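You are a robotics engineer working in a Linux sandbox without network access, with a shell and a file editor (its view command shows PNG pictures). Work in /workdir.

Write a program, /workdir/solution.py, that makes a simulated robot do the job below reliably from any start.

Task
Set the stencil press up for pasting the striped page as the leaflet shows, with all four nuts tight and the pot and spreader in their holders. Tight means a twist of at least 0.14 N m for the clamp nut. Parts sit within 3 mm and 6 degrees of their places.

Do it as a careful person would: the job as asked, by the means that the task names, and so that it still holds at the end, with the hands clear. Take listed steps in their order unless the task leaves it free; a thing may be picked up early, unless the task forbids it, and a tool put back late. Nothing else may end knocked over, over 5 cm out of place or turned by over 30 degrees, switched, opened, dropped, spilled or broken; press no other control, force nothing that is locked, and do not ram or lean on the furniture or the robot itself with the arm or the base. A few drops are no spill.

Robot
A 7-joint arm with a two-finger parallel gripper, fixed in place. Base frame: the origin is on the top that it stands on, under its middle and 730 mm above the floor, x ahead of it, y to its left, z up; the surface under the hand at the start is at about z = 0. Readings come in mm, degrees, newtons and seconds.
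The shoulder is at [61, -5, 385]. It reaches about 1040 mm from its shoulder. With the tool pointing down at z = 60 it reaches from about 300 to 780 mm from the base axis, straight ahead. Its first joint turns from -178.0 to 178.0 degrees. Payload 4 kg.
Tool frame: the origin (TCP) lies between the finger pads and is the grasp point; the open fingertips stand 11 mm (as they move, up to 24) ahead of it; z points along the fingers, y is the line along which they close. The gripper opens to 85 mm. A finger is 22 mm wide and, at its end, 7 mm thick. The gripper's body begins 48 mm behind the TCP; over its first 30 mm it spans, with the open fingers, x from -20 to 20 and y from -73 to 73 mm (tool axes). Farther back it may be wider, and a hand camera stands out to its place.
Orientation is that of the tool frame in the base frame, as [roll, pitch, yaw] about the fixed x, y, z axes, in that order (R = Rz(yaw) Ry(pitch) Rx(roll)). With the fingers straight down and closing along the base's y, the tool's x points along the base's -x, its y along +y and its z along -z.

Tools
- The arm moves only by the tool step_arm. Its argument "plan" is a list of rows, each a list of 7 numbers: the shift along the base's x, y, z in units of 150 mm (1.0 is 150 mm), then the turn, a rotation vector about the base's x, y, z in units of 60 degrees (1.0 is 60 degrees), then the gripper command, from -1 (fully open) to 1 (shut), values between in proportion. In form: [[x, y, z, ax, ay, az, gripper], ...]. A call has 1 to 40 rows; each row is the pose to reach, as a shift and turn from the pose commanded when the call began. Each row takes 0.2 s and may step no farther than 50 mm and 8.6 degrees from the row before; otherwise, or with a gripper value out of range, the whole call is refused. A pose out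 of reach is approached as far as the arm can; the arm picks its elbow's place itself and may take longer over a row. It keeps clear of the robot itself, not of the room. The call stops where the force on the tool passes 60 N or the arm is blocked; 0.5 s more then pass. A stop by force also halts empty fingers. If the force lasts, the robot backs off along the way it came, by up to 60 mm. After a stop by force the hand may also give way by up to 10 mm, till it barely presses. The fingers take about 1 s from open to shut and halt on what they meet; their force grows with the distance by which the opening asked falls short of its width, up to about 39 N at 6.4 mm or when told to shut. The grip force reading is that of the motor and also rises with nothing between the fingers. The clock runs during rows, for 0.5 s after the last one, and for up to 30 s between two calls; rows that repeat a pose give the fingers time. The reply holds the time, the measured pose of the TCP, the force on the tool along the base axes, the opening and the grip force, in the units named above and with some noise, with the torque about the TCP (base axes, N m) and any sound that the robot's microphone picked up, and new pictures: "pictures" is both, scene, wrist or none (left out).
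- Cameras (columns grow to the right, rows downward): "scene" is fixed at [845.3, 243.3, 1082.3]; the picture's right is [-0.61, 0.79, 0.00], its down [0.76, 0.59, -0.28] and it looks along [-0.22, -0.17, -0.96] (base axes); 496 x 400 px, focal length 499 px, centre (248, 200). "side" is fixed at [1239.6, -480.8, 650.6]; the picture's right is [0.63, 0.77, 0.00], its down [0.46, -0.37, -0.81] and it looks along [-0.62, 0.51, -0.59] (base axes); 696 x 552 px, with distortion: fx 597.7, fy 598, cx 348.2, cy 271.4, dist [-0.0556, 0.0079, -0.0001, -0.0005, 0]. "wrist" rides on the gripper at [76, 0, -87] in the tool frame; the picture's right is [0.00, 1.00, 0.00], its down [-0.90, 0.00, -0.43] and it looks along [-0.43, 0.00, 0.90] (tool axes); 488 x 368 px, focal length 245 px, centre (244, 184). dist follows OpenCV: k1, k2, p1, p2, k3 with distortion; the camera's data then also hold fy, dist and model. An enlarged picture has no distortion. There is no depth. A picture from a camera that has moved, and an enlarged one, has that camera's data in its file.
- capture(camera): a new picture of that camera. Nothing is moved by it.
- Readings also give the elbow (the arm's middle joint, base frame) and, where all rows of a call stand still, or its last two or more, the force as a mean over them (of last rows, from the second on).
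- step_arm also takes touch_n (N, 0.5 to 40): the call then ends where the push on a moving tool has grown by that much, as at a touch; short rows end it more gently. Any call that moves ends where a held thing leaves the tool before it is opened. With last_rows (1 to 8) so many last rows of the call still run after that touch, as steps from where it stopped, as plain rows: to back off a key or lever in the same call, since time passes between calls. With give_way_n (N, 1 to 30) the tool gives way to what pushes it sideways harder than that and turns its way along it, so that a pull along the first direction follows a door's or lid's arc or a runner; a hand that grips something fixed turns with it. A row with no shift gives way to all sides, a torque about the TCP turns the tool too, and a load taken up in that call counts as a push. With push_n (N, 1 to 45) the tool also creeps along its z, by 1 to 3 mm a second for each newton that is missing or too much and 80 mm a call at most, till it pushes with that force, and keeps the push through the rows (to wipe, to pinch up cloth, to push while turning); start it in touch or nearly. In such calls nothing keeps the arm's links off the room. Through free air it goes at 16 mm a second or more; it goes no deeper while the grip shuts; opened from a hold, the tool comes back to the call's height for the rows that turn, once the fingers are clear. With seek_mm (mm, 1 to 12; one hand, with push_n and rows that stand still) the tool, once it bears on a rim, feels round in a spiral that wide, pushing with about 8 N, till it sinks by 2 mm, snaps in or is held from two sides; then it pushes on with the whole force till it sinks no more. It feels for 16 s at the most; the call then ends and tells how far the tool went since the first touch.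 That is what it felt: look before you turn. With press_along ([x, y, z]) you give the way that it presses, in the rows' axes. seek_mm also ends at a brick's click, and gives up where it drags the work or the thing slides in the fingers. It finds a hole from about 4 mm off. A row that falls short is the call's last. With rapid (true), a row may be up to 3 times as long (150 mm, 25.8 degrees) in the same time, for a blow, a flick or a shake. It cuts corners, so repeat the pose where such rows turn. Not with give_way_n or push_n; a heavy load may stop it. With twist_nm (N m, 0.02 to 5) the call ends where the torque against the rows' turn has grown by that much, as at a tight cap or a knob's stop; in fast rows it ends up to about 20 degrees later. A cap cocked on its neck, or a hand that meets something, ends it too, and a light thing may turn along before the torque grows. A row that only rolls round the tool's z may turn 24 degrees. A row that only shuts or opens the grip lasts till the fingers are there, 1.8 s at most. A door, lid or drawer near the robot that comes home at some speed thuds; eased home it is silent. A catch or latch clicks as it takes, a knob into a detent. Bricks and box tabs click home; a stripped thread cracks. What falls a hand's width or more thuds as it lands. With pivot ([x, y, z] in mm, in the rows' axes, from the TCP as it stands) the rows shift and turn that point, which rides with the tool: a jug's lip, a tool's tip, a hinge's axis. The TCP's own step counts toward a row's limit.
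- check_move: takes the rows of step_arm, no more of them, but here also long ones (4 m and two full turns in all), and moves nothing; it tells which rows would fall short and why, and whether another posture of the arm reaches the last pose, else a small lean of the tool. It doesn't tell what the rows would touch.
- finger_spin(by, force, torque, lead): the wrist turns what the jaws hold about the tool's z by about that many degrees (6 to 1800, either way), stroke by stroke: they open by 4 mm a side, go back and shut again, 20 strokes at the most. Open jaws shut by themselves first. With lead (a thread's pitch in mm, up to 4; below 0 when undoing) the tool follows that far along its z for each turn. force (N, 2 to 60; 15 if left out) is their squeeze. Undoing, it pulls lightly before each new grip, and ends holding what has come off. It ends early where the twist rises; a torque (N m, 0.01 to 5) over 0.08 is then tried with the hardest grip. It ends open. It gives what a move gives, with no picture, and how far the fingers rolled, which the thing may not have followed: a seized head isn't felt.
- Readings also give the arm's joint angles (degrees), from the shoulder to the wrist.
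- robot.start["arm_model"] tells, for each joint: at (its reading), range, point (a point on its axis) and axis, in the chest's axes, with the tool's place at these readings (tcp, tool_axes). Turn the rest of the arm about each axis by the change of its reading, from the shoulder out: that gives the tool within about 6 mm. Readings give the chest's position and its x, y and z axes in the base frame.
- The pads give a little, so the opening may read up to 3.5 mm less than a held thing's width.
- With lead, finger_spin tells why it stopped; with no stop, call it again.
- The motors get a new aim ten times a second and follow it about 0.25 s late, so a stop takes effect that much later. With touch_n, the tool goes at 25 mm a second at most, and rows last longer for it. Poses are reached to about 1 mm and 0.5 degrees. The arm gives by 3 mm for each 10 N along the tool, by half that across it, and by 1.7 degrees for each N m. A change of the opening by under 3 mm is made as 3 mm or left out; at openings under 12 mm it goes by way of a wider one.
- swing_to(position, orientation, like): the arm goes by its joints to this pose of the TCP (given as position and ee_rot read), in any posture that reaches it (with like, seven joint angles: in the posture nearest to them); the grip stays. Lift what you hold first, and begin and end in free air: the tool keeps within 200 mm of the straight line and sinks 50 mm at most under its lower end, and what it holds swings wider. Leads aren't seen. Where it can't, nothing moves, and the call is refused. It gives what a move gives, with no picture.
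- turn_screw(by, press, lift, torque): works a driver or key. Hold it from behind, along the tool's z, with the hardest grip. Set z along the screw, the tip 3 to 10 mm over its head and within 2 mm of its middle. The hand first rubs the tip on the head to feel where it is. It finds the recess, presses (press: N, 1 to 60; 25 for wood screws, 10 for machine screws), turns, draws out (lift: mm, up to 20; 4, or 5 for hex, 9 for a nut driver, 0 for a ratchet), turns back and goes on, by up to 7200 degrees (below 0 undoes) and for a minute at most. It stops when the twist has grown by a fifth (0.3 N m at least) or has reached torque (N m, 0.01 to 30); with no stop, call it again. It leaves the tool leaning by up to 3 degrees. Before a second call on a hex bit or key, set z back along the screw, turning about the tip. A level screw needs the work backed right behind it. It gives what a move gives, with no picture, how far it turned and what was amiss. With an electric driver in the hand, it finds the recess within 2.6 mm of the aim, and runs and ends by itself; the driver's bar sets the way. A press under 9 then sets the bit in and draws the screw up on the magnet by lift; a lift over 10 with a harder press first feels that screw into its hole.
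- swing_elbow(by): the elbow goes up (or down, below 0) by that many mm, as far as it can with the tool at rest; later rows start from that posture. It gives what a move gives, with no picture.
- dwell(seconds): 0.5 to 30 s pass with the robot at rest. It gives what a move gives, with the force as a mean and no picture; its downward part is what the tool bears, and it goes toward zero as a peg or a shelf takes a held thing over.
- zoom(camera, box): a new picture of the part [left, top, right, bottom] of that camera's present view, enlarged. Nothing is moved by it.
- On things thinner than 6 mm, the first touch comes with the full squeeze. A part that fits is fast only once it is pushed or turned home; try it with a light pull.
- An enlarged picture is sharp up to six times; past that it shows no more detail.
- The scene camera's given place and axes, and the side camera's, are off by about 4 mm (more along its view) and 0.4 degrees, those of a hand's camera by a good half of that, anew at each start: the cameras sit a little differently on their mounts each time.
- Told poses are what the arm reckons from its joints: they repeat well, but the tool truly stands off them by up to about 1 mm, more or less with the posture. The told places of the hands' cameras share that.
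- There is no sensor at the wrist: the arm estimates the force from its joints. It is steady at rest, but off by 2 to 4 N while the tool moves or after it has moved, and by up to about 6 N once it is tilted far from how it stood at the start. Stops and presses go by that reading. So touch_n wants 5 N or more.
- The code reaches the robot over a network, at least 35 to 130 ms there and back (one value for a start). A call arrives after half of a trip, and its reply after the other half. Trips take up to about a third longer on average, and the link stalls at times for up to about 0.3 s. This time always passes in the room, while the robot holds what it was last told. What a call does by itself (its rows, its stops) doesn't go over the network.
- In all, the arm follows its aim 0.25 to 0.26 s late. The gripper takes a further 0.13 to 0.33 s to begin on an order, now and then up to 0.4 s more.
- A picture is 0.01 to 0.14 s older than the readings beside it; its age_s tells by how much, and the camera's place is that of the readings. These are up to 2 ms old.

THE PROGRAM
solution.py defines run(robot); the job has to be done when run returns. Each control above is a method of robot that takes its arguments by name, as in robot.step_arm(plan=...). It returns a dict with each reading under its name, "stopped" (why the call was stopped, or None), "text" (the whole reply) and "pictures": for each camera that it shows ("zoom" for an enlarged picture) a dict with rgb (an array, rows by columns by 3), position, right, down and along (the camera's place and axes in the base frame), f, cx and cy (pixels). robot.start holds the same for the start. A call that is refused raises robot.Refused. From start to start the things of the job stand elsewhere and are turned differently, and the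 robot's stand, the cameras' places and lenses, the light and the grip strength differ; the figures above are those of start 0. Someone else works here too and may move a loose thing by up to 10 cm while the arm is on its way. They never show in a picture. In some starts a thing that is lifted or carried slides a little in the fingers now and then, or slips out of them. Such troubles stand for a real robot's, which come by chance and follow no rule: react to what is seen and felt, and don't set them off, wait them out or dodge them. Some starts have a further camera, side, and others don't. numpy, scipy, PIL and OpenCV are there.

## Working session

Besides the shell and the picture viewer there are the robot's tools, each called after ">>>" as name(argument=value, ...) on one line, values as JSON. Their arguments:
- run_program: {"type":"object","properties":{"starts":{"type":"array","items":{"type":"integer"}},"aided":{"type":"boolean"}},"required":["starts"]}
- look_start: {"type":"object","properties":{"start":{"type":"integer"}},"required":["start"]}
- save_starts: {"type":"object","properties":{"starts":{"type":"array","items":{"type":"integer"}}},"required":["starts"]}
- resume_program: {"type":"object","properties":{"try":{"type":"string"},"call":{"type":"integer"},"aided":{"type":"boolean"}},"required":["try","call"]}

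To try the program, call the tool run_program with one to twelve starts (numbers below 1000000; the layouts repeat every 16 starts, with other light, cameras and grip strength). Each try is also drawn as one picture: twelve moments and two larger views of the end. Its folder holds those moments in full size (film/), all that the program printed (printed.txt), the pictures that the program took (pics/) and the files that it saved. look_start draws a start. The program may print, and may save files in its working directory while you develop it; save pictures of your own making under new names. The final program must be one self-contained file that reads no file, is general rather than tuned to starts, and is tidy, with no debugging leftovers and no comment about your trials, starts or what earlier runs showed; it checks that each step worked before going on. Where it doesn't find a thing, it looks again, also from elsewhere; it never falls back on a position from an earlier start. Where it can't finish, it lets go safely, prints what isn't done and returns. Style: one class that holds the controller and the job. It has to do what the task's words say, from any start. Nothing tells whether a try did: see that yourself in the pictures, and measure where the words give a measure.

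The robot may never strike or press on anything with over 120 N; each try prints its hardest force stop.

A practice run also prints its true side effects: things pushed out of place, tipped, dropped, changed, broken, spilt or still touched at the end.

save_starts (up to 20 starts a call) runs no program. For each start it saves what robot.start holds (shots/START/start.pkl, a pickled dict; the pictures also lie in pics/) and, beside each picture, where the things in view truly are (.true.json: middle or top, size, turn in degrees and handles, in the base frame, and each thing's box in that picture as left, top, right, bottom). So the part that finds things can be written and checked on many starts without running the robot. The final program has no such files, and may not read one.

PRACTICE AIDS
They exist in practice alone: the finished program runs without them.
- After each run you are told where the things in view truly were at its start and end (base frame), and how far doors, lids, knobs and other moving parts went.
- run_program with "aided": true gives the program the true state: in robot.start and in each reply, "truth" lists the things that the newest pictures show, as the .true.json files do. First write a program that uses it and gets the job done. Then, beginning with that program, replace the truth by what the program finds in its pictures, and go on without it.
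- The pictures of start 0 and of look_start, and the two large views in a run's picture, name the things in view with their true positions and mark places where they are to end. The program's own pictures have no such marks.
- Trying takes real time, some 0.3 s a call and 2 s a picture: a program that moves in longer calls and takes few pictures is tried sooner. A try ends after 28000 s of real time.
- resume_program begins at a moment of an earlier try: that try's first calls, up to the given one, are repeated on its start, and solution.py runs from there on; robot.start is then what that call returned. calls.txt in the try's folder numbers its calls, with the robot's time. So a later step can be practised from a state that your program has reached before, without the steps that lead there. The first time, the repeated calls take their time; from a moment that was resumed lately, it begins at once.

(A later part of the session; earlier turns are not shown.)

```bash
cd /workdir && cat src/10_head.py src/15_looks.py src/17_grips.py
```

```text
"""Sets the stencil press up as its leaflet shows.

Every part is found by fitting a model of its edges to pictures of the hand camera, which is
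first calibrated on the press. Grasps are planned against a model of the room, and each part is
measured again in the hand and at its place. Lengths are mm, angles degrees, poses 4 x 4.
The press frame lies on the table under the middle of the press, with y towards the leaflet.
"""
from functools import lru_cache
from itertools import product
from types import SimpleNamespace as Record

import cv2
import numpy as np
from scipy.spatial.transform import Rotation

X, Y, Z = np.eye(3)
LEAST_SCORE, SURE = 0.55, 0.72
SWELL = 0.15
TWISTS = (0.2, 0.17, 0.15)
ARCHES = (0, 4, 8, 13, 20, 28, 38)


# ---------------------------------------------------------------- poses

def shift(*offset):
    pose = np.eye(4)
    pose[:3, 3] = np.ravel(offset)
    return pose


def turn(axis, angle=1.0):
    pose = np.eye(4)
    pose[:3, :3] = cv2.Rodrigues(np.radians(angle) * np.asarray(axis, float))[0]
    return pose


def inverse(pose):
    return np.linalg.inv(pose)


def carry(pose, points):
    return np.asarray(points, float) @ pose[:3, :3].T + pose[:3, 3]


def carry_each(poses, points):
    return points @ poses[:, :3, :3].transpose(0, 2, 1) + poses[:, None, :3, 3]


def unit(vectors):
    return vectors / np.maximum(np.linalg.norm(vectors, axis=-1, keepdims=True), 1e-9)


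def angle_between(a, b):
    return np.degrees(np.arctan2(np.linalg.norm(np.cross(a, b)), np.dot(a, b)))


def difference(start, end):
    """The shift and the rotation vector that lead from one pose to another."""
    spin = Rotation.from_matrix(end[:3, :3] @ start[:3, :3].T).as_rotvec(degrees=True)
    return end[:3, 3] - start[:3, 3], spin


def moved(pose, offset, spin=(0, 0, 0)):
    """The pose shifted, and turned about its own origin, along the base's axes."""
    result = turn(spin) @ pose
    result[:3, 3] = pose[:3, 3] + offset
    return result


def aimed(pose, column, direction):
    """The pose after the least turn that lays one of its axes along a direction."""
    axis = pose[:3, column]
    return moved(pose, 0, unit(np.cross(axis, direction)) * angle_between(axis, direction))


def distance(a, b):
    """How far apart the origins of two poses are."""
    return np.linalg.norm(a[:3, 3] - b[:3, 3])


# ---------------------------------------------------------------- solids

def box(x0, x1, y0, y1, z0, z1):
    return [(x0 + x1) / 2, (y0 + y1) / 2, (z0 + z1) / 2,
            abs(x1 - x0) / 2, abs(y1 - y0) / 2, abs(z1 - z0) / 2, 0]


def cylinder(x, y, radius, z0, z1):
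    return [x, y, (z0 + z1) / 2, radius, radius, abs(z1 - z0) / 2, 1]


def posed(solids, pose):
    """Rows of [middle, half sizes, round or not, axes] in the frame that the pose is given in."""
    solids = np.array(solids, float)
    axes = np.tile(pose[:3, :3].ravel(), (len(solids), 1))
    return np.hstack([carry(pose, solids[:, :3]), solids[:, 3:7], axes])


def within(solids, points):
    """The points in the frame of each solid."""
    return (points[None] - solids[:, None, :3]) @ solids[:, 7:].reshape(-1, 3, 3)


def gaps(solids, points):
    """The signed distance of each point (columns) from each solid (rows)."""
    local = within(solids, points)
    beyond = np.abs(local) - solids[:, None, 3:6]
    rounds = solids[:, 6] > 0
    beyond[rounds, :, 0] = np.linalg.norm(local[rounds, :, :2], axis=2) - solids[rounds, 3:4]
    beyond[rounds, :, 1] = -1e3
    return np.linalg.norm(np.maximum(beyond, 0), axis=2) + np.minimum(beyond.max(2), 0)


def clearance(solids, points, limit=60.0):
    """The least distance between points and solids, up to a limit."""
    middle = points.mean(0)
    radius = np.linalg.norm(points - middle, axis=1).max()
    near = gaps(solids, middle[None])[:, 0] < radius + limit
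    return min(gaps(solids[near], points).min(), limit) if near.any() else limit


def hidden(solids, eye, points):
    """Which points have a solid between themselves and the eye."""
    start = within(solids, eye[None])
    ray = within(solids, points) - start
    ray[np.abs(ray) < 1e-9] = 1e-9
    half = solids[:, None, 3:6]
    first, last = (-np.sign(ray) * half - start) / ray, (np.sign(ray) * half - start) / ray
    enter, leave = first.max(2), last.min(2)
    rounds = solids[:, 6] > 0
    flat_start, flat_ray = start[rounds, :, :2], ray[rounds, :, :2]
    a, b = (flat_ray ** 2).sum(2), (flat_start * flat_ray).sum(2)
    root = b * b - a * ((flat_start ** 2).sum(2) - solids[rounds, 3:4] ** 2)
    width = np.sqrt(np.maximum(root, 0))
    enter[rounds] = np.maximum(enter[rounds], (-b - width) / a)
    leave[rounds] = np.minimum(leave[rounds], (-b + width) / a)
    return ((enter < leave) & (enter < 1) & (enter > 0)).any(0)


def surface(solids, spacing):
    """Points all over the surfaces of solids."""
    points = []
    for *middle, hx, hy, hz, is_round in solids:
        counts = [int(np.ceil(2 * half / spacing)) + 1 for half in (hx, hy, hz)]
        cube = np.array(list(product(*(np.linspace(-1, 1, count) for count in counts))))
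        cube = cube[np.abs(cube).max(1) == 1]
        if is_round:
            cube[:, :2] = unit(cube[:, :2]) * np.abs(cube[:, :2]).max(1, keepdims=True)
        points.append(cube * [hx, hy, hz] + middle)
    return np.vstack(points)


# ---------------------------------------------------------------- edges
# An edge sample is a row of: point, tangent, the normals of its two faces, the way outward,
# the change of colour to expect on that way (weights of red, green and blue), and its sort.

PRINTED, SHARP, OUTLINE = range(3)
ANY = (0, 0, 0)
DARK = (1 / 3, 1 / 3, 1 / 3)
LIGHT = (-1 / 3, -1 / 3, -1 / 3)
RED = (-0.7, 0.7, 0)
TEAL = (1, -0.7, -0.3)
YELLOW = (-0.15, -0.75, 0.9)
NOT_PINK = (0.8, -0.8, 0)


def circle(x, y, radius, count=32):
    angles = np.arange(count) * 2 * np.pi / count
    normals = np.stack([np.cos(angles), np.sin(angles), 0 * angles], 1)
    return [x, y, 0] + radius * normals, normals


def polygon(corners, spacing, margin=2.0):
    """Points and outward normals along a polygon that runs anticlockwise."""
    corners = np.array([[x, y, 0.0] for x, y in corners])
    points, normals = [], []
    for start, end in zip(corners, np.roll(corners, -1, 0)):
        length, along = np.linalg.norm(end - start), unit(end - start)
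        for run in np.linspace(margin, length - margin, max(5, int(length / spacing))):
            points.append(start + run * along)
            normals.append(np.cross(along, Z))
    return np.array(points), np.array(normals)


def rectangle(x0, x1, y0, y1, spacing, margin=2.0):
    return polygon([(x0, y0), (x1, y0), (x1, y1), (x0, y1)], spacing, margin)


def samples(points, tangents, face_a, face_b, outward, colour, sort):
    columns = np.broadcast_arrays(points, tangents, face_a, face_b, outward, np.array(colour))
    return np.hstack([*columns, np.full((len(points), 1), sort)])


def mark(line, z, colour, side=1):
    """A line on a flat face, such as the rim of a hole."""
    points, normals = line
    return samples(points + z * Z, np.cross(Z, normals), side * Z, side * Z, normals, colour,
                   PRINTED)


def rim(line, z, side, colour, sort=SHARP):
    """The top (side 1) or bottom (side -1) edge of an upright wall."""
    points, normals = line
    return samples(points + z * Z, np.cross(Z, normals), side * Z, normals, normals + side * Z,
                   colour, sort)


def wall(x, y, radius, heights, colour):
    """The two lines along which a round wall is seen in outline."""
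    points, normals = circle(x, y, radius, 36)
    before, after = carry(turn(Z, -5), normals), carry(turn(Z, 5), normals)
    return np.vstack([samples(points + z * Z, Z, before, after, normals, colour, OUTLINE)
                      for z in heights])


def relaid(edges, pose):
    edges = edges.copy()
    edges[:, :15] = (edges[:, :15].reshape(-1, 5, 3) @ pose[:3, :3].T).reshape(-1, 15)
    edges[:, :3] += pose[:3, 3]
    return edges


def shape(solids, edges, spacing=4.0):
    skin = surface(solids, spacing)
    return Record(solids=solids, edges=np.vstack(edges), skin=skin,
                  radius=np.linalg.norm(skin, axis=1).max())


# ---------------------------------------------------------------- the kit

STUDS = [(-111, 24), (41, 24), (-111, -60), (41, -60)]
PIN_HOLES = [(-77, 78), (7, 78)]
WELL, SOCKET = (97, 40), (97, -55)
BOARD_TOP, RECESS_FLOOR, PRESS_TOP, SOCKET_TOP, STUD_TOP = 8, 19, 22, 38, 47
WELL_FLOOR, SOCKET_FLOOR = 11, 11.5
LEAFLET_FACE = turn(X, 60) @ shift(0, 0, 3)
LEAFLET_PICTURES = [[(56, 16), (146, 16), (146, 86), (56, 86)],
                    [(-159, 39), (-63, 19), (-40, 72), (-133, 93)]]
BLADE = [(-4, 29), (4, 29), (9.9, 38), (7.8, 64), (-7.8, 64), (-9.9, 38)]
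BOTH_SIDES = (1, -1)

SHAPES = {
    "press": shape(
        [box(-133, 133, -102, 102, BOARD_TOP, RECESS_FLOOR),
         box(-133, -93, -102, 102, 15, PRESS_TOP), box(23, 133, -102, 102, 15, PRESS_TOP),
         box(-93, 23, -102, -89, 15, PRESS_TOP), box(-93, 23, 91, 102, 15, PRESS_TOP),
         cylinder(*SOCKET, 12, PRESS_TOP, SOCKET_TOP),
         *(cylinder(*stud, 3, PRESS_TOP, STUD_TOP - 1) for stud in STUDS)],
        [rim(rectangle(-133, 133, -102, 102, 5), PRESS_TOP, 1, NOT_PINK),
         mark(rectangle(-93, 23, -89, 91, 6), PRESS_TOP, DARK),
         mark(circle(*WELL, 27.6), PRESS_TOP, ANY),
         rim(circle(*SOCKET, 12), SOCKET_TOP, 1, TEAL),
         wall(*SOCKET, 12, range(25, 37, 2), TEAL),
         mark(circle(*SOCKET, 6.7, 20), SOCKET_TOP, DARK),
         *(mark(circle(*hole, 3.43, 16), RECESS_FLOOR, DARK) for hole in PIN_HOLES),
         *(mark(circle(*stud, 2.02, 12), STUD_TOP, ANY) for stud in STUDS),
         *(wall(*stud, 3, np.arange(38, 44.1, 1.5), ANY) for stud in STUDS)], 30),
    "leaflet": shape(
        [box(-212, 212, 0, 306, -12, 0)],
        [relaid(mark(polygon(corners, 5), 0, DARK), LEAFLET_FACE) for corners in LEAFLET_PICTURES]
        + [relaid(mark(circle(133, 63, 8.5), 0, DARK), LEAFLET_FACE)], 100),
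    "page": shape(
        [box(-57, 57, -89, 89, 0, 2.8), box(-15, 15, 70, 84, 2.8, 15)],
        [mark(rectangle(-52.6, 52.6, -85.2, 63, 4), 3, LIGHT),
         rim(rectangle(-56.7, 56.7, -88.7, 88.7, 6), 2.6, 1, ANY, OUTLINE),
         rim(rectangle(-56.7, 56.7, -88.7, 88.7, 6), 0.2, -1, ANY, OUTLINE),
         *(mark(circle(x, 77, 3.7, 24), 2.8, ANY) for x in (-42, 42))], 9),
    "stencil": shape(
        [box(-88, 88, -62, 62, 0, 3), box(-15, 15, -62, -50, 3, 15)],
        [rim(rectangle(-87.8, 87.8, -61.8, 61.8, 4, 5), 2.8, 1, TEAL, OUTLINE),
         rim(rectangle(-87.8, 87.8, -61.8, 61.8, 4, 5), 0.2, -1, TEAL, OUTLINE),
         rim(rectangle(-14.7, 14.7, -61.7, -50.3, 2), 14.7, 1, ANY, OUTLINE),
         mark(rectangle(-50, 50, -50, 50, 6), 3, ANY),
         *(mark(circle(x, y, 3.9, 20), 3, ANY) for x in (-76, 76) for y in (-42, 42))], 9),
    "bar": shape(
        [box(-10, 10, -60, 60, -6, 6)],
        [*(rim(rectangle(-10, 10, -60, 60, 3, 3), 6 * side, side, YELLOW) for side in BOTH_SIDES),
         *(mark(circle(0, y, 3.9, 20), 6 * side, DARK, side)
           for y in (-42, 42) for side in BOTH_SIDES)]),
    "nut": shape(
        [cylinder(0, 0, 11, -3, 6), cylinder(0, 0, 7, -6, -3)],
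        [rim(circle(0, 0, 10.85, 48), 6, 1, YELLOW),
         rim(circle(0, 0, 10.85, 48), -3, -1, YELLOW),
         rim(circle(0, 0, 7, 14), -6, -1, ANY),
         *(mark(circle(0, 0, 3.3, 24), 6 * side, ANY, side) for side in BOTH_SIDES),
         wall(0, 0, 10.95, np.linspace(-2, 5, 7), YELLOW)], 3),
    "pin": shape(
        [cylinder(0, 0, 7, -6, 6), cylinder(0, 0, 3, -15, -6)],
        [rim(circle(0, 0, 6.65), 5.65, 1, RED, OUTLINE),
         rim(circle(0, 0, 6.8), -5.8, -1, RED, OUTLINE),
         wall(0, 0, 6.92, np.linspace(-5, 4, 8), RED),
         wall(0, 0, 3, np.linspace(-13.5, -7, 8), ANY),
         rim(circle(0, 0, 2.8, 20), -14.6, -1, ANY, OUTLINE),
         mark(circle(0, 0, 2.0, 12), -15, ANY, -1)], 2.5),
    "pot": shape(
        [cylinder(0, 0, 26, -22, 22)],
        [rim(circle(0, 0, 25.7, 64), 21.7, 1, DARK, OUTLINE),
         rim(circle(0, 0, 26, 64), 12, -1, DARK),
         wall(0, 0, 26, np.linspace(13, 20, 5), DARK),
         wall(0, 0, 26, np.linspace(-19, 10, 12), ANY),
         rim(circle(0, 0, 25.5, 48), -21.5, -1, ANY, OUTLINE)], 7),
    "spreader": shape(
        [cylinder(0, 0, 6, -39.5, 27), box(-8, 8, -0.8, 0.8, 37, 63.5)],
        [wall(0, 0, 6, np.linspace(-37, 22, 30), ANY),
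         rim(circle(0, 0, 4.6, 24), -39.5, -1, ANY, OUTLINE),
         *(relaid(rim(polygon(BLADE, 1.5), 0.9 * side, side, ANY, OUTLINE), turn(X, 90))[5:]
           for side in BOTH_SIDES)]),
}

# What is fixed round the press: table, board, corner blocks, pin rack, spreader rest, walls.
WALLS = [box(610, 700, -2000, 700, -700, 2000), box(-2000, 700, 620, 700, -700, 2000)]
FIXTURES = [box(-2000, 610, -2000, 620, -50, 0), box(-400, 400, -140, 180, 0, BOARD_TOP),
            *(box(104 * x, 141 * x, 73 * y, 110 * y, BOARD_TOP, 17)
              for x, y in product(BOTH_SIDES, BOTH_SIDES)),
            box(-70, 10, 138, 162, BOARD_TOP, 19),
            *(box(x - 3, x + 3, -8, 20, BOARD_TOP, 15) for x in (210, 259)),
            box(210, 259, 3, 9, BOARD_TOP, 15),
            *(box(x - 3, x + 3, y - 3, y + 3, 15, 20) for x in (210, 259) for y in (-4.5, 16.5)),
            *WALLS]
ANY_PART = box(-450, 400, -190, 200, 0, 40)
SAFE_HEIGHT = 64
BACK = 15
STAND = posed([box(-90, 128, -135, 228, 60, 103), cylinder(0, 0, 115, 0, 60),
               cylinder(60, 0, 52, 100, 440), cylinder(-50, 170, 50, 0, 1500)], np.eye(4))


# ---------------------------------------------------------------- the hand

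CAMERA_PLACE = np.array([75.7, 0, -87.3])
CAMERA = shift(CAMERA_PLACE) @ turn(Y, -25.5) @ turn(Z, 90)
WRIST = [box(-20, 20, -68, 68, -90, -48), cylinder(0, 0, 39, -140, -78),
         box(-60, -35, -19, 19, -128, -76)]
BEHIND_CAMERA = [box(35, 98, -16, 16, -120, -76), box(40, 88, -46, 46, -175, -128),
                 cylinder(0, 0, 47, -355, -140)]


def fingertip(opening):
    """How far the fingertips stand ahead of the TCP."""
    return np.interp(opening, [0, 22, 40, 52, 60, 72, 85], [24.2, 24, 22.6, 20.7, 19.1, 15.8, 11.1])


def fingers(opening):
    """The solids of the two finger ends, and those of their links."""
    inner, tip = opening / 2, fingertip(opening)
    ends, links = [], []
    for side in BOTH_SIDES:
        ends += [box(-11, 11, side * inner, side * (inner + 7.5), tip - 38, tip),
                 box(-8, 8, side * inner, side * (inner + 13), tip - 38, tip - 7)]
        links += [box(-19, 19, side * inner, side * (inner + 28), tip - 56, tip - 36),
                  box(-20, 20, 0, side * min(76, inner + 52), -92, tip - 54)]
    return ends, links


def tip_corners(width, opening):
    """Points round the area that the fingertips sweep as they shut on a part."""
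    return np.array([[x, side * y, fingertip(width)] for x in (-11, 0, 11) for side in BOTH_SIDES
                     for y in (width / 2 + 2, opening / 2 + 7.5)])


@lru_cache(maxsize=None)
def hand_skin(opening):
    """Points on the finger ends, and points on the rest of the hand."""
    ends, links = fingers(opening)
    return surface(ends, 3.8), surface(links + WRIST + BEHIND_CAMERA, 19)


# ---------------------------------------------------------------- colours

def ramp(value, low, high):
    return np.clip((value - low) / (high - low), 0, 1)


def above_surroundings(values, spacing, floor):
    """How far values from -1 to 5 stand above the median of those within 30 mm, or a floor."""
    levels = np.uint8(np.clip((values + 1) * 40 + 0.5, 0, 255))
    return values - np.maximum(cv2.medianBlur(levels, int(30 / spacing) * 2 + 1) / 40 - 1, floor)


def tints(colours, spacing):
    """How much each point of a white-balanced plan view is of each of the kit's colours."""
    red, green, blue = np.log(colours + 4).transpose(2, 0, 1)
    warm, cold, light = red - green, blue - green, (red + green + blue) / 3
    brass = ramp(-cold, 0.42, 0.65) * ramp(warm, -0.15, 0)
    return {"pink": ramp(warm + 0.6 * cold, 0.06, 0.24),
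            "red": ramp(above_surroundings(warm + 0.5 * cold, spacing, 0.1), 0.15, 0.45),
            "reddish": ramp(warm, 0.12, 0.25),
            "brass": brass,
            "wood": ramp(-cold, 0.1, 0.22) * ramp(warm, -0.05, 0.05) * (1 - 0.7 * brass),
            "teal": ramp(-warm, 0.35, 0.6),
            "mint": ramp(-warm, 0.03, 0.12),
            "black": ramp(np.median(light) - light, 0.55, 0.95),
            "bright": ramp(np.abs(above_surroundings(light - 1, spacing, 0)), 0.04, 0.14)}


def plan_grid(x0, x1, y0, y1, spacing, height=0.0):
    xs, ys = np.meshgrid(np.arange(x0, x1 + 0.1, spacing), np.arange(y0, y1 + 0.1, spacing))
    return np.dstack([xs, ys, np.full_like(xs, height, float)])


def looks(height, spacing, yaws, least, *patches):
    """How a thing looks from above: patches of (tint, weight, area, area left out)."""
    return Record(height=height, spacing=spacing, yaws=yaws, least=least, patches=patches)


def patch(x0, x1, y0, y1):
    return box(x0, x1, y0, y1, -99, 99)


def disc(radius):
    return cylinder(0, 0, radius, -99, 99)


def spot(tint, inner, outer):
    return (tint, 1, disc(inner), None), (tint, -0.7, disc(outer + 8), disc(outer))


BOARD_PATCH, PRESS_PATCH = patch(-400, 400, -140, 180), patch(-133, 133, -102, 102)
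LOOKS = {
    "press": looks(14, 8, range(0, 360, 3), 0.1,
                   ("pink", 1, BOARD_PATCH, PRESS_PATCH), ("pink", -0.5, PRESS_PATCH, None),
                   ("pink", -0.6, patch(-440, 440, -180, 220), BOARD_PATCH)),
    "page": looks(11, 3, range(0, 360, 4), 0.45,
                  ("brass", 0.7, patch(-48, 48, -38, -5), None),
                  ("brass", -0.5, patch(-60, 60, -55, 12), patch(-52, 52, -42, -1)),
                  ("mint", 0.3, patch(-48, 48, -75, -42), None)),
    "stencil": looks(11, 3, range(0, 180, 4), 0.35,
                     ("teal", 1, patch(-88, 88, -62, 62), patch(-50, 50, -50, 50)),
                     ("teal", -0.5, patch(-100, 100, -74, 74), patch(-88, 88, -62, 62))),
    "bar": looks(16, 2, range(0, 180, 5), 0.35,
                 ("wood", 1, patch(-9, 9, -58, 58), None),
                 ("wood", -0.4, patch(-22, 22, -72, 72), patch(-13, 13, -62, 62))),
    "nut": looks(14, 2, [0], 0.25, *spot("brass", 11, 17)),
    "pin": looks(20, 1.5, [0], 0.25, *spot("red", 7, 12)),
    "pot": looks(48, 3, [0], 0.25, *spot("black", 24, 34)),
    "spreader": looks(18, 1.5, range(0, 360, 6), 0.35,
                      ("bright", 0.5, patch(-38, 26, -4, 4), None),
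                      ("bright", 0.5, patch(38, 62, -7, 7), None),
                      ("bright", -0.4, patch(-50, 74, -18, 18), patch(-42, 66, -9, 9)),
                      ("pink", 0.3, patch(-38, 26, -4, 4), None),
                      ("pink", -0.3, patch(38, 62, -7, 7), None)),
}

# Points on a part, a tint, how much it counts and whether it should show there.
TELLTALES = {
    "spreader": (carry(turn(X, 90), plan_grid(-4, 4, 40, 58, 2)).reshape(-1, 3), "pink", 1, 0),
    "pin": (surface([cylinder(0, 0, 5.7, -5.3, 5.3)], 1.5), "reddish", 4, 1),
}

# From where the table is looked over: the point aimed at, the distance and the slant.
STATIONS = [(230, 10, 400, 0, 0), (-250, 20, 400, 0, 0), (0, 30, 340, 0, -0.2),
            (-380, 60, 330, 0.3, -0.3), (-200, -90, 300, 0, -0.4), (-200, 170, 300, -0.3, -0.3),
            (200, 170, 300, 0.3, -0.3), (300, -60, 300, -0.3, -0.3), (0, -90, 300, 0, -0.5),
            (0, 150, 300, 0, 0)]


@lru_cache(maxsize=None)
def stamps(kind, yaw):
    """For each tint, the kernel that picks a thing out of a plan view."""
    look = LOOKS[kind]
    reach = max(np.hypot(abs(area[0]) + area[3], abs(area[1]) + area[4])
                for _, _, area, _ in look.patches)
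    reach = np.ceil(reach / look.spacing) * look.spacing
    grid = plan_grid(-reach, reach, -reach, reach, look.spacing)
    kernels = {}
    for tint, weight, *areas in look.patches:
        solids = posed([area for area in areas if area], turn(Z, yaw))
        inside = (gaps(solids, grid.reshape(-1, 3)) <= 0).reshape(-1, *grid.shape[:2])
        mask = inside[0] & ~inside[1:].any(0)
        kernels[tint] = kernels.get(tint, 0) + np.float32(weight * mask / mask.sum())
    return kernels


# ---------------------------------------------------------------- places and grips

def spins(count):
    return [turn(Z, 360 * k / count) for k in range(count)]


# The turns after which a part is as it was.
FLIP = turn(Y, 180)
SYMMETRIES = {"page": spins(1), "stencil": spins(1), "nut": spins(24), "pin": spins(24),
              "pot": spins(24), "spreader": spins(2),
              "bar": spins(2) + [spin @ FLIP for spin in spins(2)]}
ROUND = ("nut", "pin", "pot")


def levelled(kind, pose):
    """The pose after the least turn that lays a part level."""
    up = pose[2, :3]
    upright = np.eye(3)[np.abs(up).argmax()] * np.sign(up[np.abs(up).argmax()])
    if kind in ROUND and abs(up[2]) < 0.5:
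        upright = unit(up * [1, 1, 0])
    way = pose[:3, :3] @ upright
    return moved(pose, 0, unit(np.cross(way, Z)) * angle_between(way, Z))


def lying(height):
    return [spin @ shift(0, 0, height) @ turn(Y, 90) for spin in spins(8)]


# The ways in which a part can lie on a level top, the usual one first.
RESTS = {"page": [np.eye(4)],
         "stencil": spins(2),
         "bar": [shift(0, 0, 6), shift(0, 0, 10) @ turn(Y, 90)],
         "nut": [shift(0, 0, 6), shift(0, 0, 6) @ FLIP, *lying(10.8)],
         "pin": [shift(0, 0, 15), shift(0, 0, 6) @ FLIP, *lying(7)],
         "pot": [shift(0, 0, 22), *(rest @ shift(0, 0, -17) for rest in lying(26))],
         "spreader": [shift(0, 0, 5.5) @ turn(Y, 90) @ turn(Z, 90)]}

# The ways in which a part is put down for a new grip. A bar on edge is let go aslant, and a pin
# does not stand on its shank.
STAGES = {kind: [spin @ RESTS[kind][0] for spin in spins(12)] for kind in RESTS}
STAGES["bar"] += [spin @ shift(0, 0, 13) @ turn(Y, 40) for spin in spins(6)]
STAGES.update(nut=RESTS["nut"], pin=RESTS["pin"][1:], pot=RESTS["pot"][:1])
THREAD = 5.6


def job_step(kind, x, y, z, entry, play):
    """A part's place in the press frame, the length of what guides it there, and its play."""
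    return Record(kind=kind, place=shift(x, y, z), entry=entry, play=play, part=None,
                  loose=False)


def job_steps():
    """The steps of the leaflet, in their order. A nut is placed on the top of its thread."""
    return [job_step("page", -35, 1, RECESS_FLOOR, 3, 1.2),
            *(job_step("pin", *hole, PRESS_TOP + 6, 9, 0.6) for hole in PIN_HOLES),
            job_step("stencil", -35, -18, PRESS_TOP, 25, 1.0),
            *(job_step("bar", x, -18, 31, 22, 1.0) for x in (-111, 41)),
            *(job_step("nut", *STUDS[k], 43 + THREAD, 4.4, 0.6) for k in (0, 3, 1, 2)),
            job_step("pot", *WELL, WELL_FLOOR + 22, PRESS_TOP - WELL_FLOOR, 1.7),
            job_step("spreader", *SOCKET, SOCKET_FLOOR + 39.5, SOCKET_TOP - SOCKET_FLOOR, 2.0)]


def hold(middle, yaw, width, patch_size, cost=0.0, leans=range(-180, 180, 10), spare=14, tipped=0,
         asides=(0, -4, 4, -8, 8), depths=range(-3, 14)):
    """Two opposite faces of a part: where, how far apart, and the half sizes of their patch."""
    return Record(frame=shift(middle) @ turn(Z, yaw) @ turn(X, 180 - tipped), width=width,
                  cost=cost, patch=patch_size, leans=leans, opening=width + spare,
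                  offsets=list(product(asides, depths)))


SLIGHT = range(-60, 61, 10)
ASLANT = [lean + quarter for lean in range(30, 61, 5) for quarter in (-180, -90, 0, 90)]
HOLDS = {
    "page": [*(hold((0, 77, 9), yaw, 14, (10, 6), 0, SLIGHT) for yaw in (0, 180)),
             *(hold((0, 77, 9), yaw, 30, (7, 6), 1, SLIGHT) for yaw in (90, 270))],
    "stencil": [*(hold((0, -56, 9), yaw, 12, (10, 6), 0, SLIGHT) for yaw in (0, 180)),
                *(hold((0, -56, 9), yaw, 30, (6, 6), 1, SLIGHT) for yaw in (90, 270))],
    "bar": [*(hold((0, y, 0), 90, 20, (10, 6), abs(y) / 25, SLIGHT) for y in (0, -25, 25)),
            hold((0, 0, 0), 90, 20, (10, 6), 1.5, SLIGHT, 5),
            hold((0, 0, 3.5), 90, 20, (10, 2.5), 7, SLIGHT, depths=range(-6, 1)),
            hold((0, 0, 0), 90, 12, (10, 10), 3, SLIGHT, 5, tipped=90)],
    "nut": [hold((0, 0, 1.5), 0, 22, (0, 4.5)), hold((0, 0, 1.5), 0, 22, (0, 4.5), 1.5, spare=6),
            hold((0, 0, 0), 0, 12, (5, 5), 3, [0], tipped=90)],
    "pin": [hold((0, 0, 0), 0, 14, (0, 6), depths=range(-3, 9)),
            hold((0, 0, 0), 0, 14, (0, 6), 1.5, spare=6, depths=range(-3, 9)),
            hold((0, 0, 0), 0, 14, (0, 6), 0.1, ASLANT, asides=range(-6, 7), depths=range(-1, 3)),
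            hold((0, 0, -4.5), 0, 21, (2, 2), 6, [0], 10, tipped=90)],
    "pot": [hold((0, 0, 5), 0, 52, (0, 11), spare=18)],
    "spreader": [hold((0, 0, 2), 90 + roll, 12, (0, 10), abs(roll) / 40 + 2 * (side > 0),
                      range(35 * side, 146 * side, 5 * side), 22)
                 for roll in (0, -30, 30) for side in BOTH_SIDES],
}


@lru_cache(maxsize=None)
def grips(kind):
    """The ways to hold a part: the tool's pose in its frame, and a cost for a scant hold."""
    itself, rows = posed(SHAPES[kind].solids, np.eye(4)), []
    patch_grid = np.array(list(product(np.linspace(-1, 1, 5), [0], np.linspace(-0.95, 0.95, 11))))
    for family, (faces, lean) in enumerate((faces, lean) for faces in HOLDS[kind]
                                           for lean in faces.leans):
        contact = carry(turn(Y, -lean), patch_grid * [faces.patch[0], 0, faces.patch[1]])
        tips = tip_corners(faces.width, faces.opening)
        for aside, depth in faces.offsets:
            inside = (np.abs(contact[:, 0] + aside) <= 10.5) * (depth - contact[:, 2])
            tool = faces.frame @ turn(Y, lean) @ shift(-aside, 0, depth - fingertip(faces.width))
            if np.mean(inside > 0) >= 0.3 and gaps(itself, carry(tool, tips)).min() > 1.5:
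                covered = np.mean(0.5 * (inside > 0) + 0.5 * ramp(inside, 0, 3.5))
                cost = faces.cost + 5 * (1 - covered) ** 2 + 0.03 * abs(aside) + 0.01 * depth
                rows.append((tool, cost, faces.width, faces.opening, family))
    return Record(**dict(zip(("tool", "cost", "width", "opening", "family"),
                             map(np.array, zip(*rows)))))
```

```bash
cd /workdir && cp final.py fallback_027.py && cp -r src src_ctx7 && cat src/20_arm.py src/30_vision.py
```

```text
class PressSetter:
    """The controller of the arm and the job."""

    def __init__(self, robot):
        self.robot = robot
        told = self.camera_pose(robot.start["pictures"]["wrist"]) @ inverse(CAMERA)
        self.bias = np.array(robot.start["position"]) - told[:3, 3]
        self.note(robot.start)
        model, chest = robot.start["arm_model"], robot.start["chest position"]
        points = np.array(model["point"]) + chest
        self.arm = Record(points=points, axes=unit(np.array(model["axis"])), angles=self.angles,
                          tool=self.tool)
        self.shoulder = np.array([*points[0, :2], chest[2]])
        self.upper_arm = np.linalg.norm(points[3] - points[1])
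        self.forearm = np.linalg.norm(points[5] - points[3])
        self.hand_length = np.linalg.norm(self.tool[:3, 3] - points[5])
        self.commanded = self.tool.copy()
        self.grip_command = -1.0
        self.mount = np.eye(4)
        self.white = np.ones(3)
        self.press = None
        self.leaflet = None
        self.parts = []
        self.held = None
        self.shunned = []
        self.steps = job_steps()

    # ------------------------------------------------------------ kinematics

    def posture(self, poses):
        """Azimuth, shoulder, elbow, wrist swing (two) and wrist twist for one pose or many."""
        x, y, z = (poses[..., :3, 3] - self.hand_length * poses[..., :3, 2] - self.shoulder).T
        a, b = self.upper_arm, self.forearm
        elbow = np.arccos(np.clip((x * x + y * y + z * z - a * a - b * b) / (2 * a * b), -1, 1))
        pitch = np.arctan2(np.hypot(x, y), z) - np.arctan2(b * np.sin(elbow), a + b * np.cos(elbow))
        azimuth = np.arctan2(y, x)
        forearm = Rotation.from_euler("ZY", np.stack([azimuth, pitch + elbow], -1)).as_matrix()
        wrist = np.swapaxes(forearm, -1, -2) @ poses[..., :3, :3]
        swing = unit(np.stack([-wrist[..., 1, 2], wrist[..., 0, 2]], -1))
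        swing *= np.arccos(np.clip(wrist[..., 2, 2:], -1, 1))
        twist = np.arctan2(wrist[..., 1, 0] - wrist[..., 0, 1],
                           -wrist[..., 0, 0] - wrist[..., 1, 1])
        return np.degrees(np.stack([azimuth, pitch, elbow, *swing.T, twist], -1))

    def chain(self, angles):
        """The tool's pose, and points along the upper arm and the forearm, at joint angles."""
        motion, joints = np.eye(4), []
        for point, axis, change in zip(self.arm.points, self.arm.axes, angles - self.arm.angles):
            joints.append(carry(motion, point))
            motion = motion @ shift(point) @ turn(axis, change) @ shift(-point)
        return Record(tool=motion @ self.arm.tool, upper_arm=np.linspace(joints[1], joints[3], 10),
                      forearm=np.linspace(joints[3], joints[5], 10))

    @staticmethod
    def wrist_angles(posture, side):
        """The wrist's three joints when the middle one is bent to one side or the other, and how
        near that brings the two others to their limits."""
        swing_x, swing_y, twist = posture[..., 3:].T
        roll = np.degrees(np.arctan2(side * swing_x, side * swing_y))
        return Record(angles=[roll, side * np.hypot(swing_x, swing_y), twist - roll],
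                      wound=np.maximum(1.3 * np.abs(roll), np.abs(twist - roll)))

    def joint_angles(self, pose):
        """The joint angles for a pose, with the elbow up and the wrist least wound."""
        posture = self.posture(pose)
        wrist = min((self.wrist_angles(posture, side) for side in BOTH_SIDES),
                    key=lambda one: one.wound)
        return np.array([*posture[:2], 0, posture[2], *wrist.angles])

    def strain(self, poses):
        """A cost that grows towards the limits of the joints, and is endless beyond them."""
        postures = self.posture(poses)
        azimuth, _, elbow, swing_x, swing_y, twist = postures.T
        bend = np.hypot(swing_x, swing_y)
        wound = np.minimum(*(self.wrist_angles(postures, side).wound for side in BOTH_SIDES))
        within_limits = ((-110 < azimuth) & (azimuth < 95) & (20 < elbow) & (elbow < 143)
                         & (bend < 108) & (np.abs(twist) < 160) & (wound < 165))
        cost = (3 * ramp(-elbow, -45, -20) ** 2 + 4 * ramp(elbow, 125, 143) ** 3
                + ramp(bend, 90, 108) ** 2 + (twist / 160) ** 4 + 0.2 * (twist / 160) ** 2
                + 0.5 * ramp(-bend, -20, 0) + (swing_x / 60) ** 2)
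        return np.where(within_limits, cost, np.inf)

    # ------------------------------------------------------------ the room

    def solids(self, without=None):
        """Everything that is known to stand in the room, but for one part or fixed thing."""
        found = [STAND]
        if without != "press":
            found.append(posed(FIXTURES + SHAPES["press"].solids, self.press))
        if self.leaflet is not None and without != "leaflet":
            found.append(posed(SHAPES["leaflet"].solids, self.leaflet @ LEAFLET_FACE))
        found += [posed(SHAPES[part.kind].solids, part.pose) for part in self.parts
                  if part is not without and part is not self.held]
        return np.vstack(found)

    @staticmethod
    def hand_fits(pose, opening, solids, finger_gap, body_gap):
        ends, body = hand_skin(round(opening))
        return (clearance(solids, carry(pose, ends), finger_gap) >= finger_gap
                and clearance(solids, carry(pose, body), body_gap) >= body_gap)

    def arm_room(self, angles):
        """How much room the two long links have to spare from the leaflet and the walls."""
        arm = self.chain(angles)
        leaflet = posed(SHAPES["leaflet"].solids, self.leaflet @ LEAFLET_FACE)
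        return min(gaps(leaflet, np.vstack([arm.upper_arm, arm.forearm])).min() - 68,
                   gaps(posed(WALLS, self.press), arm.forearm).min() - 115)

    # ------------------------------------------------------------ moving

    def note(self, reply):
        self.reading = reply
        self.tool = shift(np.array(reply["position"]) - self.bias)
        self.tool[:3, :3] = Rotation.from_euler("xyz", reply["ee_rot"], degrees=True).as_matrix()
        self.angles = np.array(reply["joint angles"])
        self.opening = reply["opening"]

    def at(self, pose, how_far, angle):
        offset, spin = difference(self.tool, pose)
        return np.linalg.norm(offset) < how_far and np.linalg.norm(spin) < angle

    def follow(self, poses, **options):
        """Runs through the poses; tells why the arm stopped early, or None."""
        for first in range(0, len(poses), 40):
            chunk = poses[first:first + 40]
            steps = [difference(self.commanded, pose) for pose in chunk]
            plan = [[*(offset / 150).tolist(), *(spin / 60).tolist(), float(self.grip_command)]
                    for offset, spin in steps]
            self.note(self.robot.step_arm(plan=plan, **options))
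            if self.reading["stopped"] or not self.at(chunk[-1], 6, 4):
                self.commanded = self.tool.copy()
                return self.reading["stopped"] or "fell short"
            self.commanded = chunk[-1].copy()
        return None

    @staticmethod
    def between(start, end, step):
        offset, spin = difference(start, end)
        count = max(1, int(np.ceil(max(np.linalg.norm(offset) / step, np.linalg.norm(spin) / 8))))
        return [moved(start, offset * k / count, spin * k / count) for k in range(1, count + 1)]

    def glide(self, target, step=15.0, **options):
        """Goes along a straight line, by so many mm a row."""
        return self.follow(self.between(self.commanded, target, step), **options)

    def set_opening(self, opening):
        command = np.clip(1 - 2 * opening / 85, -1, 1)
        if command != self.grip_command or abs(self.opening - opening) > 3:
            self.grip_command = command
            self.follow([self.commanded])

    def swing(self, angles, target=None):
        """Goes straight by the joints; tells whether the arm got there."""
        pose = self.chain(angles).tool if target is None else target
        orientation = Rotation.from_matrix(pose[:3, :3]).as_euler("xyz", degrees=True)
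        try:
            self.note(self.robot.swing_to(position=(pose[:3, 3] + self.bias).tolist(),
                                          orientation=orientation.tolist(), like=angles.tolist()))
        except self.robot.Refused:
            print("  REFUSED", self.angles, angles)  # DEV
            return False
        self.commanded = (self.tool if self.reading["stopped"] else pose).copy()
        return not self.reading["stopped"]

    def room_finder(self):
        """A function for how far (up to 25 mm) the hand and its load are from everything, known
        or not, when the tool is at a pose."""
        solids = np.vstack([self.solids(), posed([ANY_PART], self.press)])
        ends, body = hand_skin(round(self.opening))
        clouds = [ends[::4], body]
        if self.held is not None:
            clouds.append(carry(self.held.in_hand, SHAPES[self.held.kind].skin))
        return lambda pose: min(clearance(solids, carry(pose, cloud), 25) for cloud in clouds)

    def route(self, target, arches):
        """Stops, as joint angles, on a way through free air to the target that arches no higher
        than need be; None if there is none."""
        start, end, room = self.angles, self.joint_angles(target), self.room_finder()

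        def free(angles):
            pose = self.chain(angles).tool
            gone = np.array([distance(pose, self.tool), distance(pose, target)])
            return (self.arm_room(angles) > least_arm_room
                    and room(pose) > min(22, *(room_at_ends - 3 + 0.15 * gone)))

        def checkpoints(a, b):
            length = distance(self.chain(a).tool, self.chain(b).tool)
            return np.linspace(a, b, int(max(np.abs(b - a).max() / 7, length / 25)) + 2)[1:]

        room_at_ends = np.array([room(self.tool), room(target)])
        least_arm_room = min(self.arm_room(start) - 3, 0)
        legs = int(np.abs(end - start)[:6].max() / 40) + 1
        for arch, edge in product(arches, (0.1, 0)):
            shares = np.linspace(edge, 1 - edge, legs + 1) if arch else np.arange(1, legs) / legs
            stops = start + np.outer(shares, end - start)
            stops[:, 1] -= arch
            # A stretched wrist would leave it open how its two other joints are to stand.
            stops[:, 5] = np.copysign(np.maximum(np.abs(stops[:, 5]), 6), stops[:, 5])
            corners = [start, *stops, end]
            if all(free(angles) for leg in zip(corners, corners[1:])
                   for angles in checkpoints(*leg)):
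                return stops
        return None

    def step_clear(self):
        """Takes a cramped hand a little way towards more room; tells whether it moved."""
        hand_room, back = self.room_finder(), -self.tool[:3, 2]
        poses = [moved(self.commanded, 35 * way) for way in (0 * Z, back, unit(back + Z), Z)]
        rooms = [min(hand_room(pose), self.arm_room(self.joint_angles(pose)) + 10)
                 if np.isfinite(self.strain(pose)) else -np.inf for pose in poses]
        best = np.argmax(rooms)
        if best > 0:
            self.glide(poses[best], 7, touch_n=9)
        return best > 0

    def travel(self, target):
        """Goes through free air to the target; tells whether the tool got there."""
        for attempt in range(3):
            stops = self.route(target, ARCHES[2 * attempt:])
            if stops is None and self.step_clear():
                stops = self.route(target, ARCHES)
            if stops is None:
                return False
            if all(self.swing(stop) for stop in stops):
                self.swing(self.joint_angles(target), target)
            if self.emptied():
                return False
            if self.at(target, 3.5, 2.5):
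                return True
        return False

    def emptied(self):
        """Whether the part that was held has left the fingers."""
        return self.held is not None and (self.opening < self.held.width - 3
                                          or "left the tool" in (self.reading["stopped"] or ""))

    # ------------------------------------------------------------ pictures

    @staticmethod
    def camera_pose(picture):
        pose = shift(picture["position"])
        axes = np.array([picture["right"], picture["down"], picture["along"]]).T
        pose[:3, :3] = Rotation.from_matrix(axes).as_matrix()
        return pose

    def view_of(self, picture, on_hand=True):
        told = self.camera_pose(picture)
        return Record(image=cv2.GaussianBlur(picture["rgb"].astype(np.float32), (0, 0), 0.8),
                      told=told, tool=told @ inverse(CAMERA) if on_hand else self.tool,
                      on_hand=on_hand, opening=self.opening, focal=picture["f"],
                      centre=np.array([picture["cx"], picture["cy"]]) - 0.5)

    def eye(self, view):
        """The pose of the camera that took a view."""
        return view.told @ self.mount if view.on_hand else view.told

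    def project(self, view, points):
        local = carry(inverse(self.eye(view)), points)
        return view.centre + view.focal * local[..., :2] / np.maximum(local[..., 2:], 1)

    def ray(self, view, pixels):
        flat = (np.asarray(pixels, float) - view.centre) / view.focal
        local = np.concatenate([flat, np.ones_like(flat[..., :1])], -1)
        return unit(local @ self.eye(view)[:3, :3].T)

    def on_level(self, view, pixels, height):
        """Where the rays through pixels meet a level plane."""
        origin, rays = self.eye(view)[:3, 3], self.ray(view, pixels)
        return origin + rays * (height - origin[2]) / np.minimum(rays[..., 2:], -0.05)

    @staticmethod
    def colours(image, pixels):
        """The colours at an array of rows of pixels."""
        pixels = pixels.astype(np.float32)
        return cv2.remap(image, pixels[..., 0], pixels[..., 1], cv2.INTER_LINEAR)

    @staticmethod
    def in_frame(view, pixels, margin=2):
        size = np.array(view.image.shape[1::-1])
        return ((pixels >= margin) & (pixels <= size - 1 - margin)).all(-1)

    @staticmethod
    def hand_solids(view):
        ends, links = fingers(view.opening)
        solids = posed(ends + links + WRIST, view.tool)
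        solids[:, 3:6] += [0.8, 0.2, 0.8]
        return solids

    def look(self, points=None):
        """A picture of the hand camera: whole, or enlarged round some points."""
        if points is None:
            return self.view_of(self.robot.capture(camera="wrist")["pictures"]["wrist"])
        whole = self.robot.start["pictures"]["wrist"]
        size = np.array(whole["rgb"].shape[1::-1], float)
        frame = Record(told=self.tool @ CAMERA, on_hand=True, focal=whole["f"],
                       centre=np.array([whole["cx"], whole["cy"]]))
        pixels = np.clip(self.project(frame, points), 0, size)
        low, high = pixels.min(0), pixels.max(0)
        half = size / 2 * np.clip(((high - low + 22) / size).max(), 1 / 6, 1)
        middle = np.clip((low + high) / 2, half, size - half)
        if half[0] > 0.47 * size[0]:
            return self.look()
        area = np.concatenate([middle - half, middle + half]).round().tolist()
        return self.view_of(self.robot.zoom(camera="wrist", box=area)["pictures"]["zoom"])

    # ------------------------------------------------------------ fitting edges

    def visible_edges(self, kind, pose, view, others):
        """The edge samples of a thing that a view should show, in the thing's frame."""
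        edges = SHAPES[kind].edges
        eye = self.eye(view)[:3, 3]
        sight = unit(carry(inverse(pose), eye) - edges[:, :3])
        a, b = (edges[:, 6:9] * sight).sum(1), (edges[:, 9:12] * sight).sum(1)
        sort = edges[:, 18]
        outline = (a * b < 0) & (sort != PRINTED)
        crease = (np.minimum(a, b) > 0.15) & (sort == SHARP)
        edges = edges.copy()
        edges[crease, 15:18] = ANY
        keep = outline | crease | ((a > 0.17) & (sort == PRINTED))
        keep &= np.abs((edges[:, 3:6] * sight).sum(1)) < 0.97
        keep &= self.in_frame(view, self.project(view, carry(pose, edges[:, :3])), 5)
        edges, sight = edges[keep], sight[keep]
        if not len(edges):
            return edges
        lifted = carry(pose, edges[:, :3] + 0.5 * edges[:, 12:15] + 1.2 * sight)
        own = [] if kind == "leaflet" else [posed(SHAPES[kind].solids, pose)]
        solids = np.vstack([others, self.hand_solids(view)] + own)
        solids = solids[solids[:, 2] + np.linalg.norm(solids[:, 3:6], axis=1) > lifted[:, 2].min()]
        return edges[~hidden(solids, eye, lifted)]

    def match_edges(self, edges, pose, view, reach):
        """Searches the picture across each edge sample, as far as the reach (mm)."""
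        points = carry(pose, edges[:, :3])
        pixels = self.project(view, points)
        along, outward = (self.project(view, carry(pose, edges[:, :3] + 0.1 * way)) - pixels
                          for way in (edges[:, 3:6], edges[:, 12:15]))
        along = unit(along)
        normals = along[:, ::-1] * [1, -1]
        normals *= np.where((normals * outward).sum(1) < 0, -1, 1)[:, None]
        scale = view.focal / carry(inverse(self.eye(view)), points)[:, 2]
        span = np.maximum(reach * scale, 2.0)
        step = np.maximum(span / 12, 0.5)
        offsets = np.arange(-14, 15) * step[:, None]
        line = pixels[:, None] + offsets[..., None] * normals[:, None]
        aside = (along * np.maximum(step, 1)[:, None])[:, None]
        profile = sum(self.colours(view.image, line + k * aside) for k in (-1, 0, 1)) / 3
        profile /= profile.mean(1, keepdims=True) + 25
        change = (profile[:, 4:] + profile[:, 3:-1] - profile[:, 1:-3] - profile[:, :-4]) / 2
        cue = edges[:, 15:18]
        known = np.abs(cue).sum(1) > 0
        strength = np.where(known[:, None], (change * cue[:, None]).sum(2),
                            np.linalg.norm(change, axis=2) / 2)
        strength *= self.in_frame(view, line[:, :-4], 0) & self.in_frame(view, line[:, 4:], 0)
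        offsets = offsets[:, 2:-2]
        peaks = (strength[:, 1:-1] >= strength[:, :-2]) & (strength[:, 1:-1] > strength[:, 2:])
        rating = peaks * strength[:, 1:-1] * np.exp(-(offsets[:, 1:-1] / span[:, None]) ** 2)
        rating *= np.abs(offsets[:, 1:-1]) <= span[:, None]
        rows, best = np.arange(len(edges)), rating.argmax(1) + 1
        before, peak, after = (strength[rows, best + k] for k in (-1, 0, 1))
        fine = 0.5 * (before - after) / np.minimum(before - 2 * peak + after, -1e-6)
        found = offsets[rows, best] + np.clip(fine, -1, 1) * step
        weight = np.clip((peak - 0.012) / 0.04, 0, 1) * (rating.max(1) > 0)
        return Record(view=view, points=edges[:, :3], normals=normals, scale=scale, known=known,
                      pixels=pixels + found[:, None] * normals, weight=weight,
                      swells=scale * (edges[:, 18] != PRINTED))

    def misses(self, match, pose):
        """How many pixels each sample lies off the edge that was found for it."""
        pixels = self.project(match.view, carry(pose, match.points))
        return ((pixels - match.pixels) * match.normals).sum(1)

    @staticmethod
    def trust(match, misses, reach):
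        """Robust weights of matched samples; far off, only edges of known colour count fully."""
        share = np.where(match.known | (reach < 1.3), 1.0, 0.25)
        noise = np.hypot(0.7, 0.3 * reach * match.scale)
        return match.weight * share / (1 + (misses / noise) ** 2) ** 2 / noise ** 2

    def fit(self, kind, guess, views, reach, spread, axes=None, without=None):
        """The pose of a thing that best explains the views, and the share of edges that agree.

        spread tells how far the guess may be off along and about the axes of a frame. Outlines
        may seem a little swollen or shrunk, so that is fitted too rather than taken for depth.
        """
        others = self.solids(kind if kind in ("press", "leaflet") else without)
        others = others[others[:, 3:6].max(1) < 500]
        if self.held is not None and self.held is not without:
            others = np.vstack([others, posed(SHAPES[self.held.kind].solids,
                                              self.tool @ self.held.in_hand)])
        whiten = np.eye(7) / SWELL
        whiten[:6, :6] = np.kron(np.eye(2), np.eye(3) if axes is None else axes[:3, :3].T)
        whiten[:6] /= np.array(spread, float)[:, None]
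        prior = whiten.T @ whiten
        pose, swell, matches = guess, 0.0, []
        reaches = [reach * 0.7 ** k for k in range(12) if reach * 0.7 ** k > 0.55] + [0.5, 0.5]
        for reach in reaches:
            seen = [(self.visible_edges(kind, pose, view, others), view) for view in views]
            matches = [self.match_edges(edges, pose, view, reach) for edges, view in seen
                       if len(edges) > 4]
            for _ in range(3):
                normal = prior.copy()
                pull = prior @ np.hstack([*difference(guess, pose), swell])
                for match in matches:
                    misses = self.misses(match, pose) + swell * match.swells
                    slopes = np.column_stack([self.slopes(match, pose), match.swells])
                    weights = self.trust(match, misses, reach) * max(1, reach) ** 2
                    weighted = slopes.T * weights * min(1, 50 / len(weights))
                    normal += weighted @ slopes
                    pull += weighted @ misses
                step = -np.linalg.solve(normal, pull)
                pose, swell = moved(pose, step[:3], step[3:6]), swell + step[6]
        self.swell = swell  # DEV
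        return pose, self.agreement(matches, pose, swell)

    def agreement(self, matches, pose, swell):
        """The share of edges that lie where they should, as a mean over two crossing directions
        in which straight lines alone count for little."""
        expected, met = 3 * np.eye(2), np.zeros((2, 2))
        for match in matches:
            near = np.abs(self.misses(match, pose) + swell * match.swells) < 1 + 0.25 * match.scale
            expected += match.normals.T @ match.normals
            met += (match.normals.T * match.weight * near) @ match.normals
        self.old = np.trace(met) / (np.trace(expected) + 2)  # DEV
        return np.sqrt(max(np.linalg.det(met), 0) / np.linalg.det(expected))

    def slopes(self, match, pose):
        """How the misses change with a shift and a turn of the pose."""
        eye = self.eye(match.view)
        points = carry(pose, match.points)
        local = carry(inverse(eye), points)
        depthwise = -(match.normals * local[:, :2]).sum(1) / local[:, 2]
        by_shift = np.column_stack([match.normals, depthwise]) @ eye[:3, :3].T
        by_shift *= (match.view.focal / local[:, 2])[:, None]
        return np.hstack([by_shift, np.radians(np.cross(points - pose[:3, 3], by_shift))])

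    def calibrate(self, views):
        """Finds how the camera sits on its mount, together with the pose of the press."""
        def varied(step):
            mount = start_mount @ moved(np.eye(4), step[:3], step[3:6])
            return mount, moved(start_press, step[6:9], step[9] * Z)

        start_mount, start_press, state = self.mount, self.press, np.zeros(10)
        prior = np.diag(1 / np.array([3, 3, 3, 0.4, 0.4, 0.4, 10, 10, 0.06, 3]) ** 2)
        for reach in (18, 13, 9, 6, 4, 3, 2, 1.5, 1, 0.7, 0.5):
            seen = [(self.visible_edges("press", self.press, view, STAND), view) for view in views]
            matches = [self.match_edges(edges, self.press, view, reach) for edges, view in seen
                       if len(edges) > 4]

            def all_misses(step):
                self.mount, self.press = varied(step)
                return [self.misses(match, self.press) for match in matches]

            for _ in range(3):
                nudged = [np.concatenate(all_misses(state + 0.01 * way)) for way in np.eye(10)]
                misses = all_misses(state)
                weights = np.concatenate([self.trust(match, miss, reach)
                                          for match, miss in zip(matches, misses)])
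                weights *= 0.2 * max(1, reach) ** 2
                misses = np.concatenate(misses)
                slopes = (np.array(nudged) - misses) / 0.01
                state = state - np.linalg.solve((slopes * weights) @ slopes.T + prior,
                                                (slopes * weights) @ misses + prior @ state)
            self.mount, self.press = varied(state)
        return np.mean(np.abs(misses) < 1.2)
```

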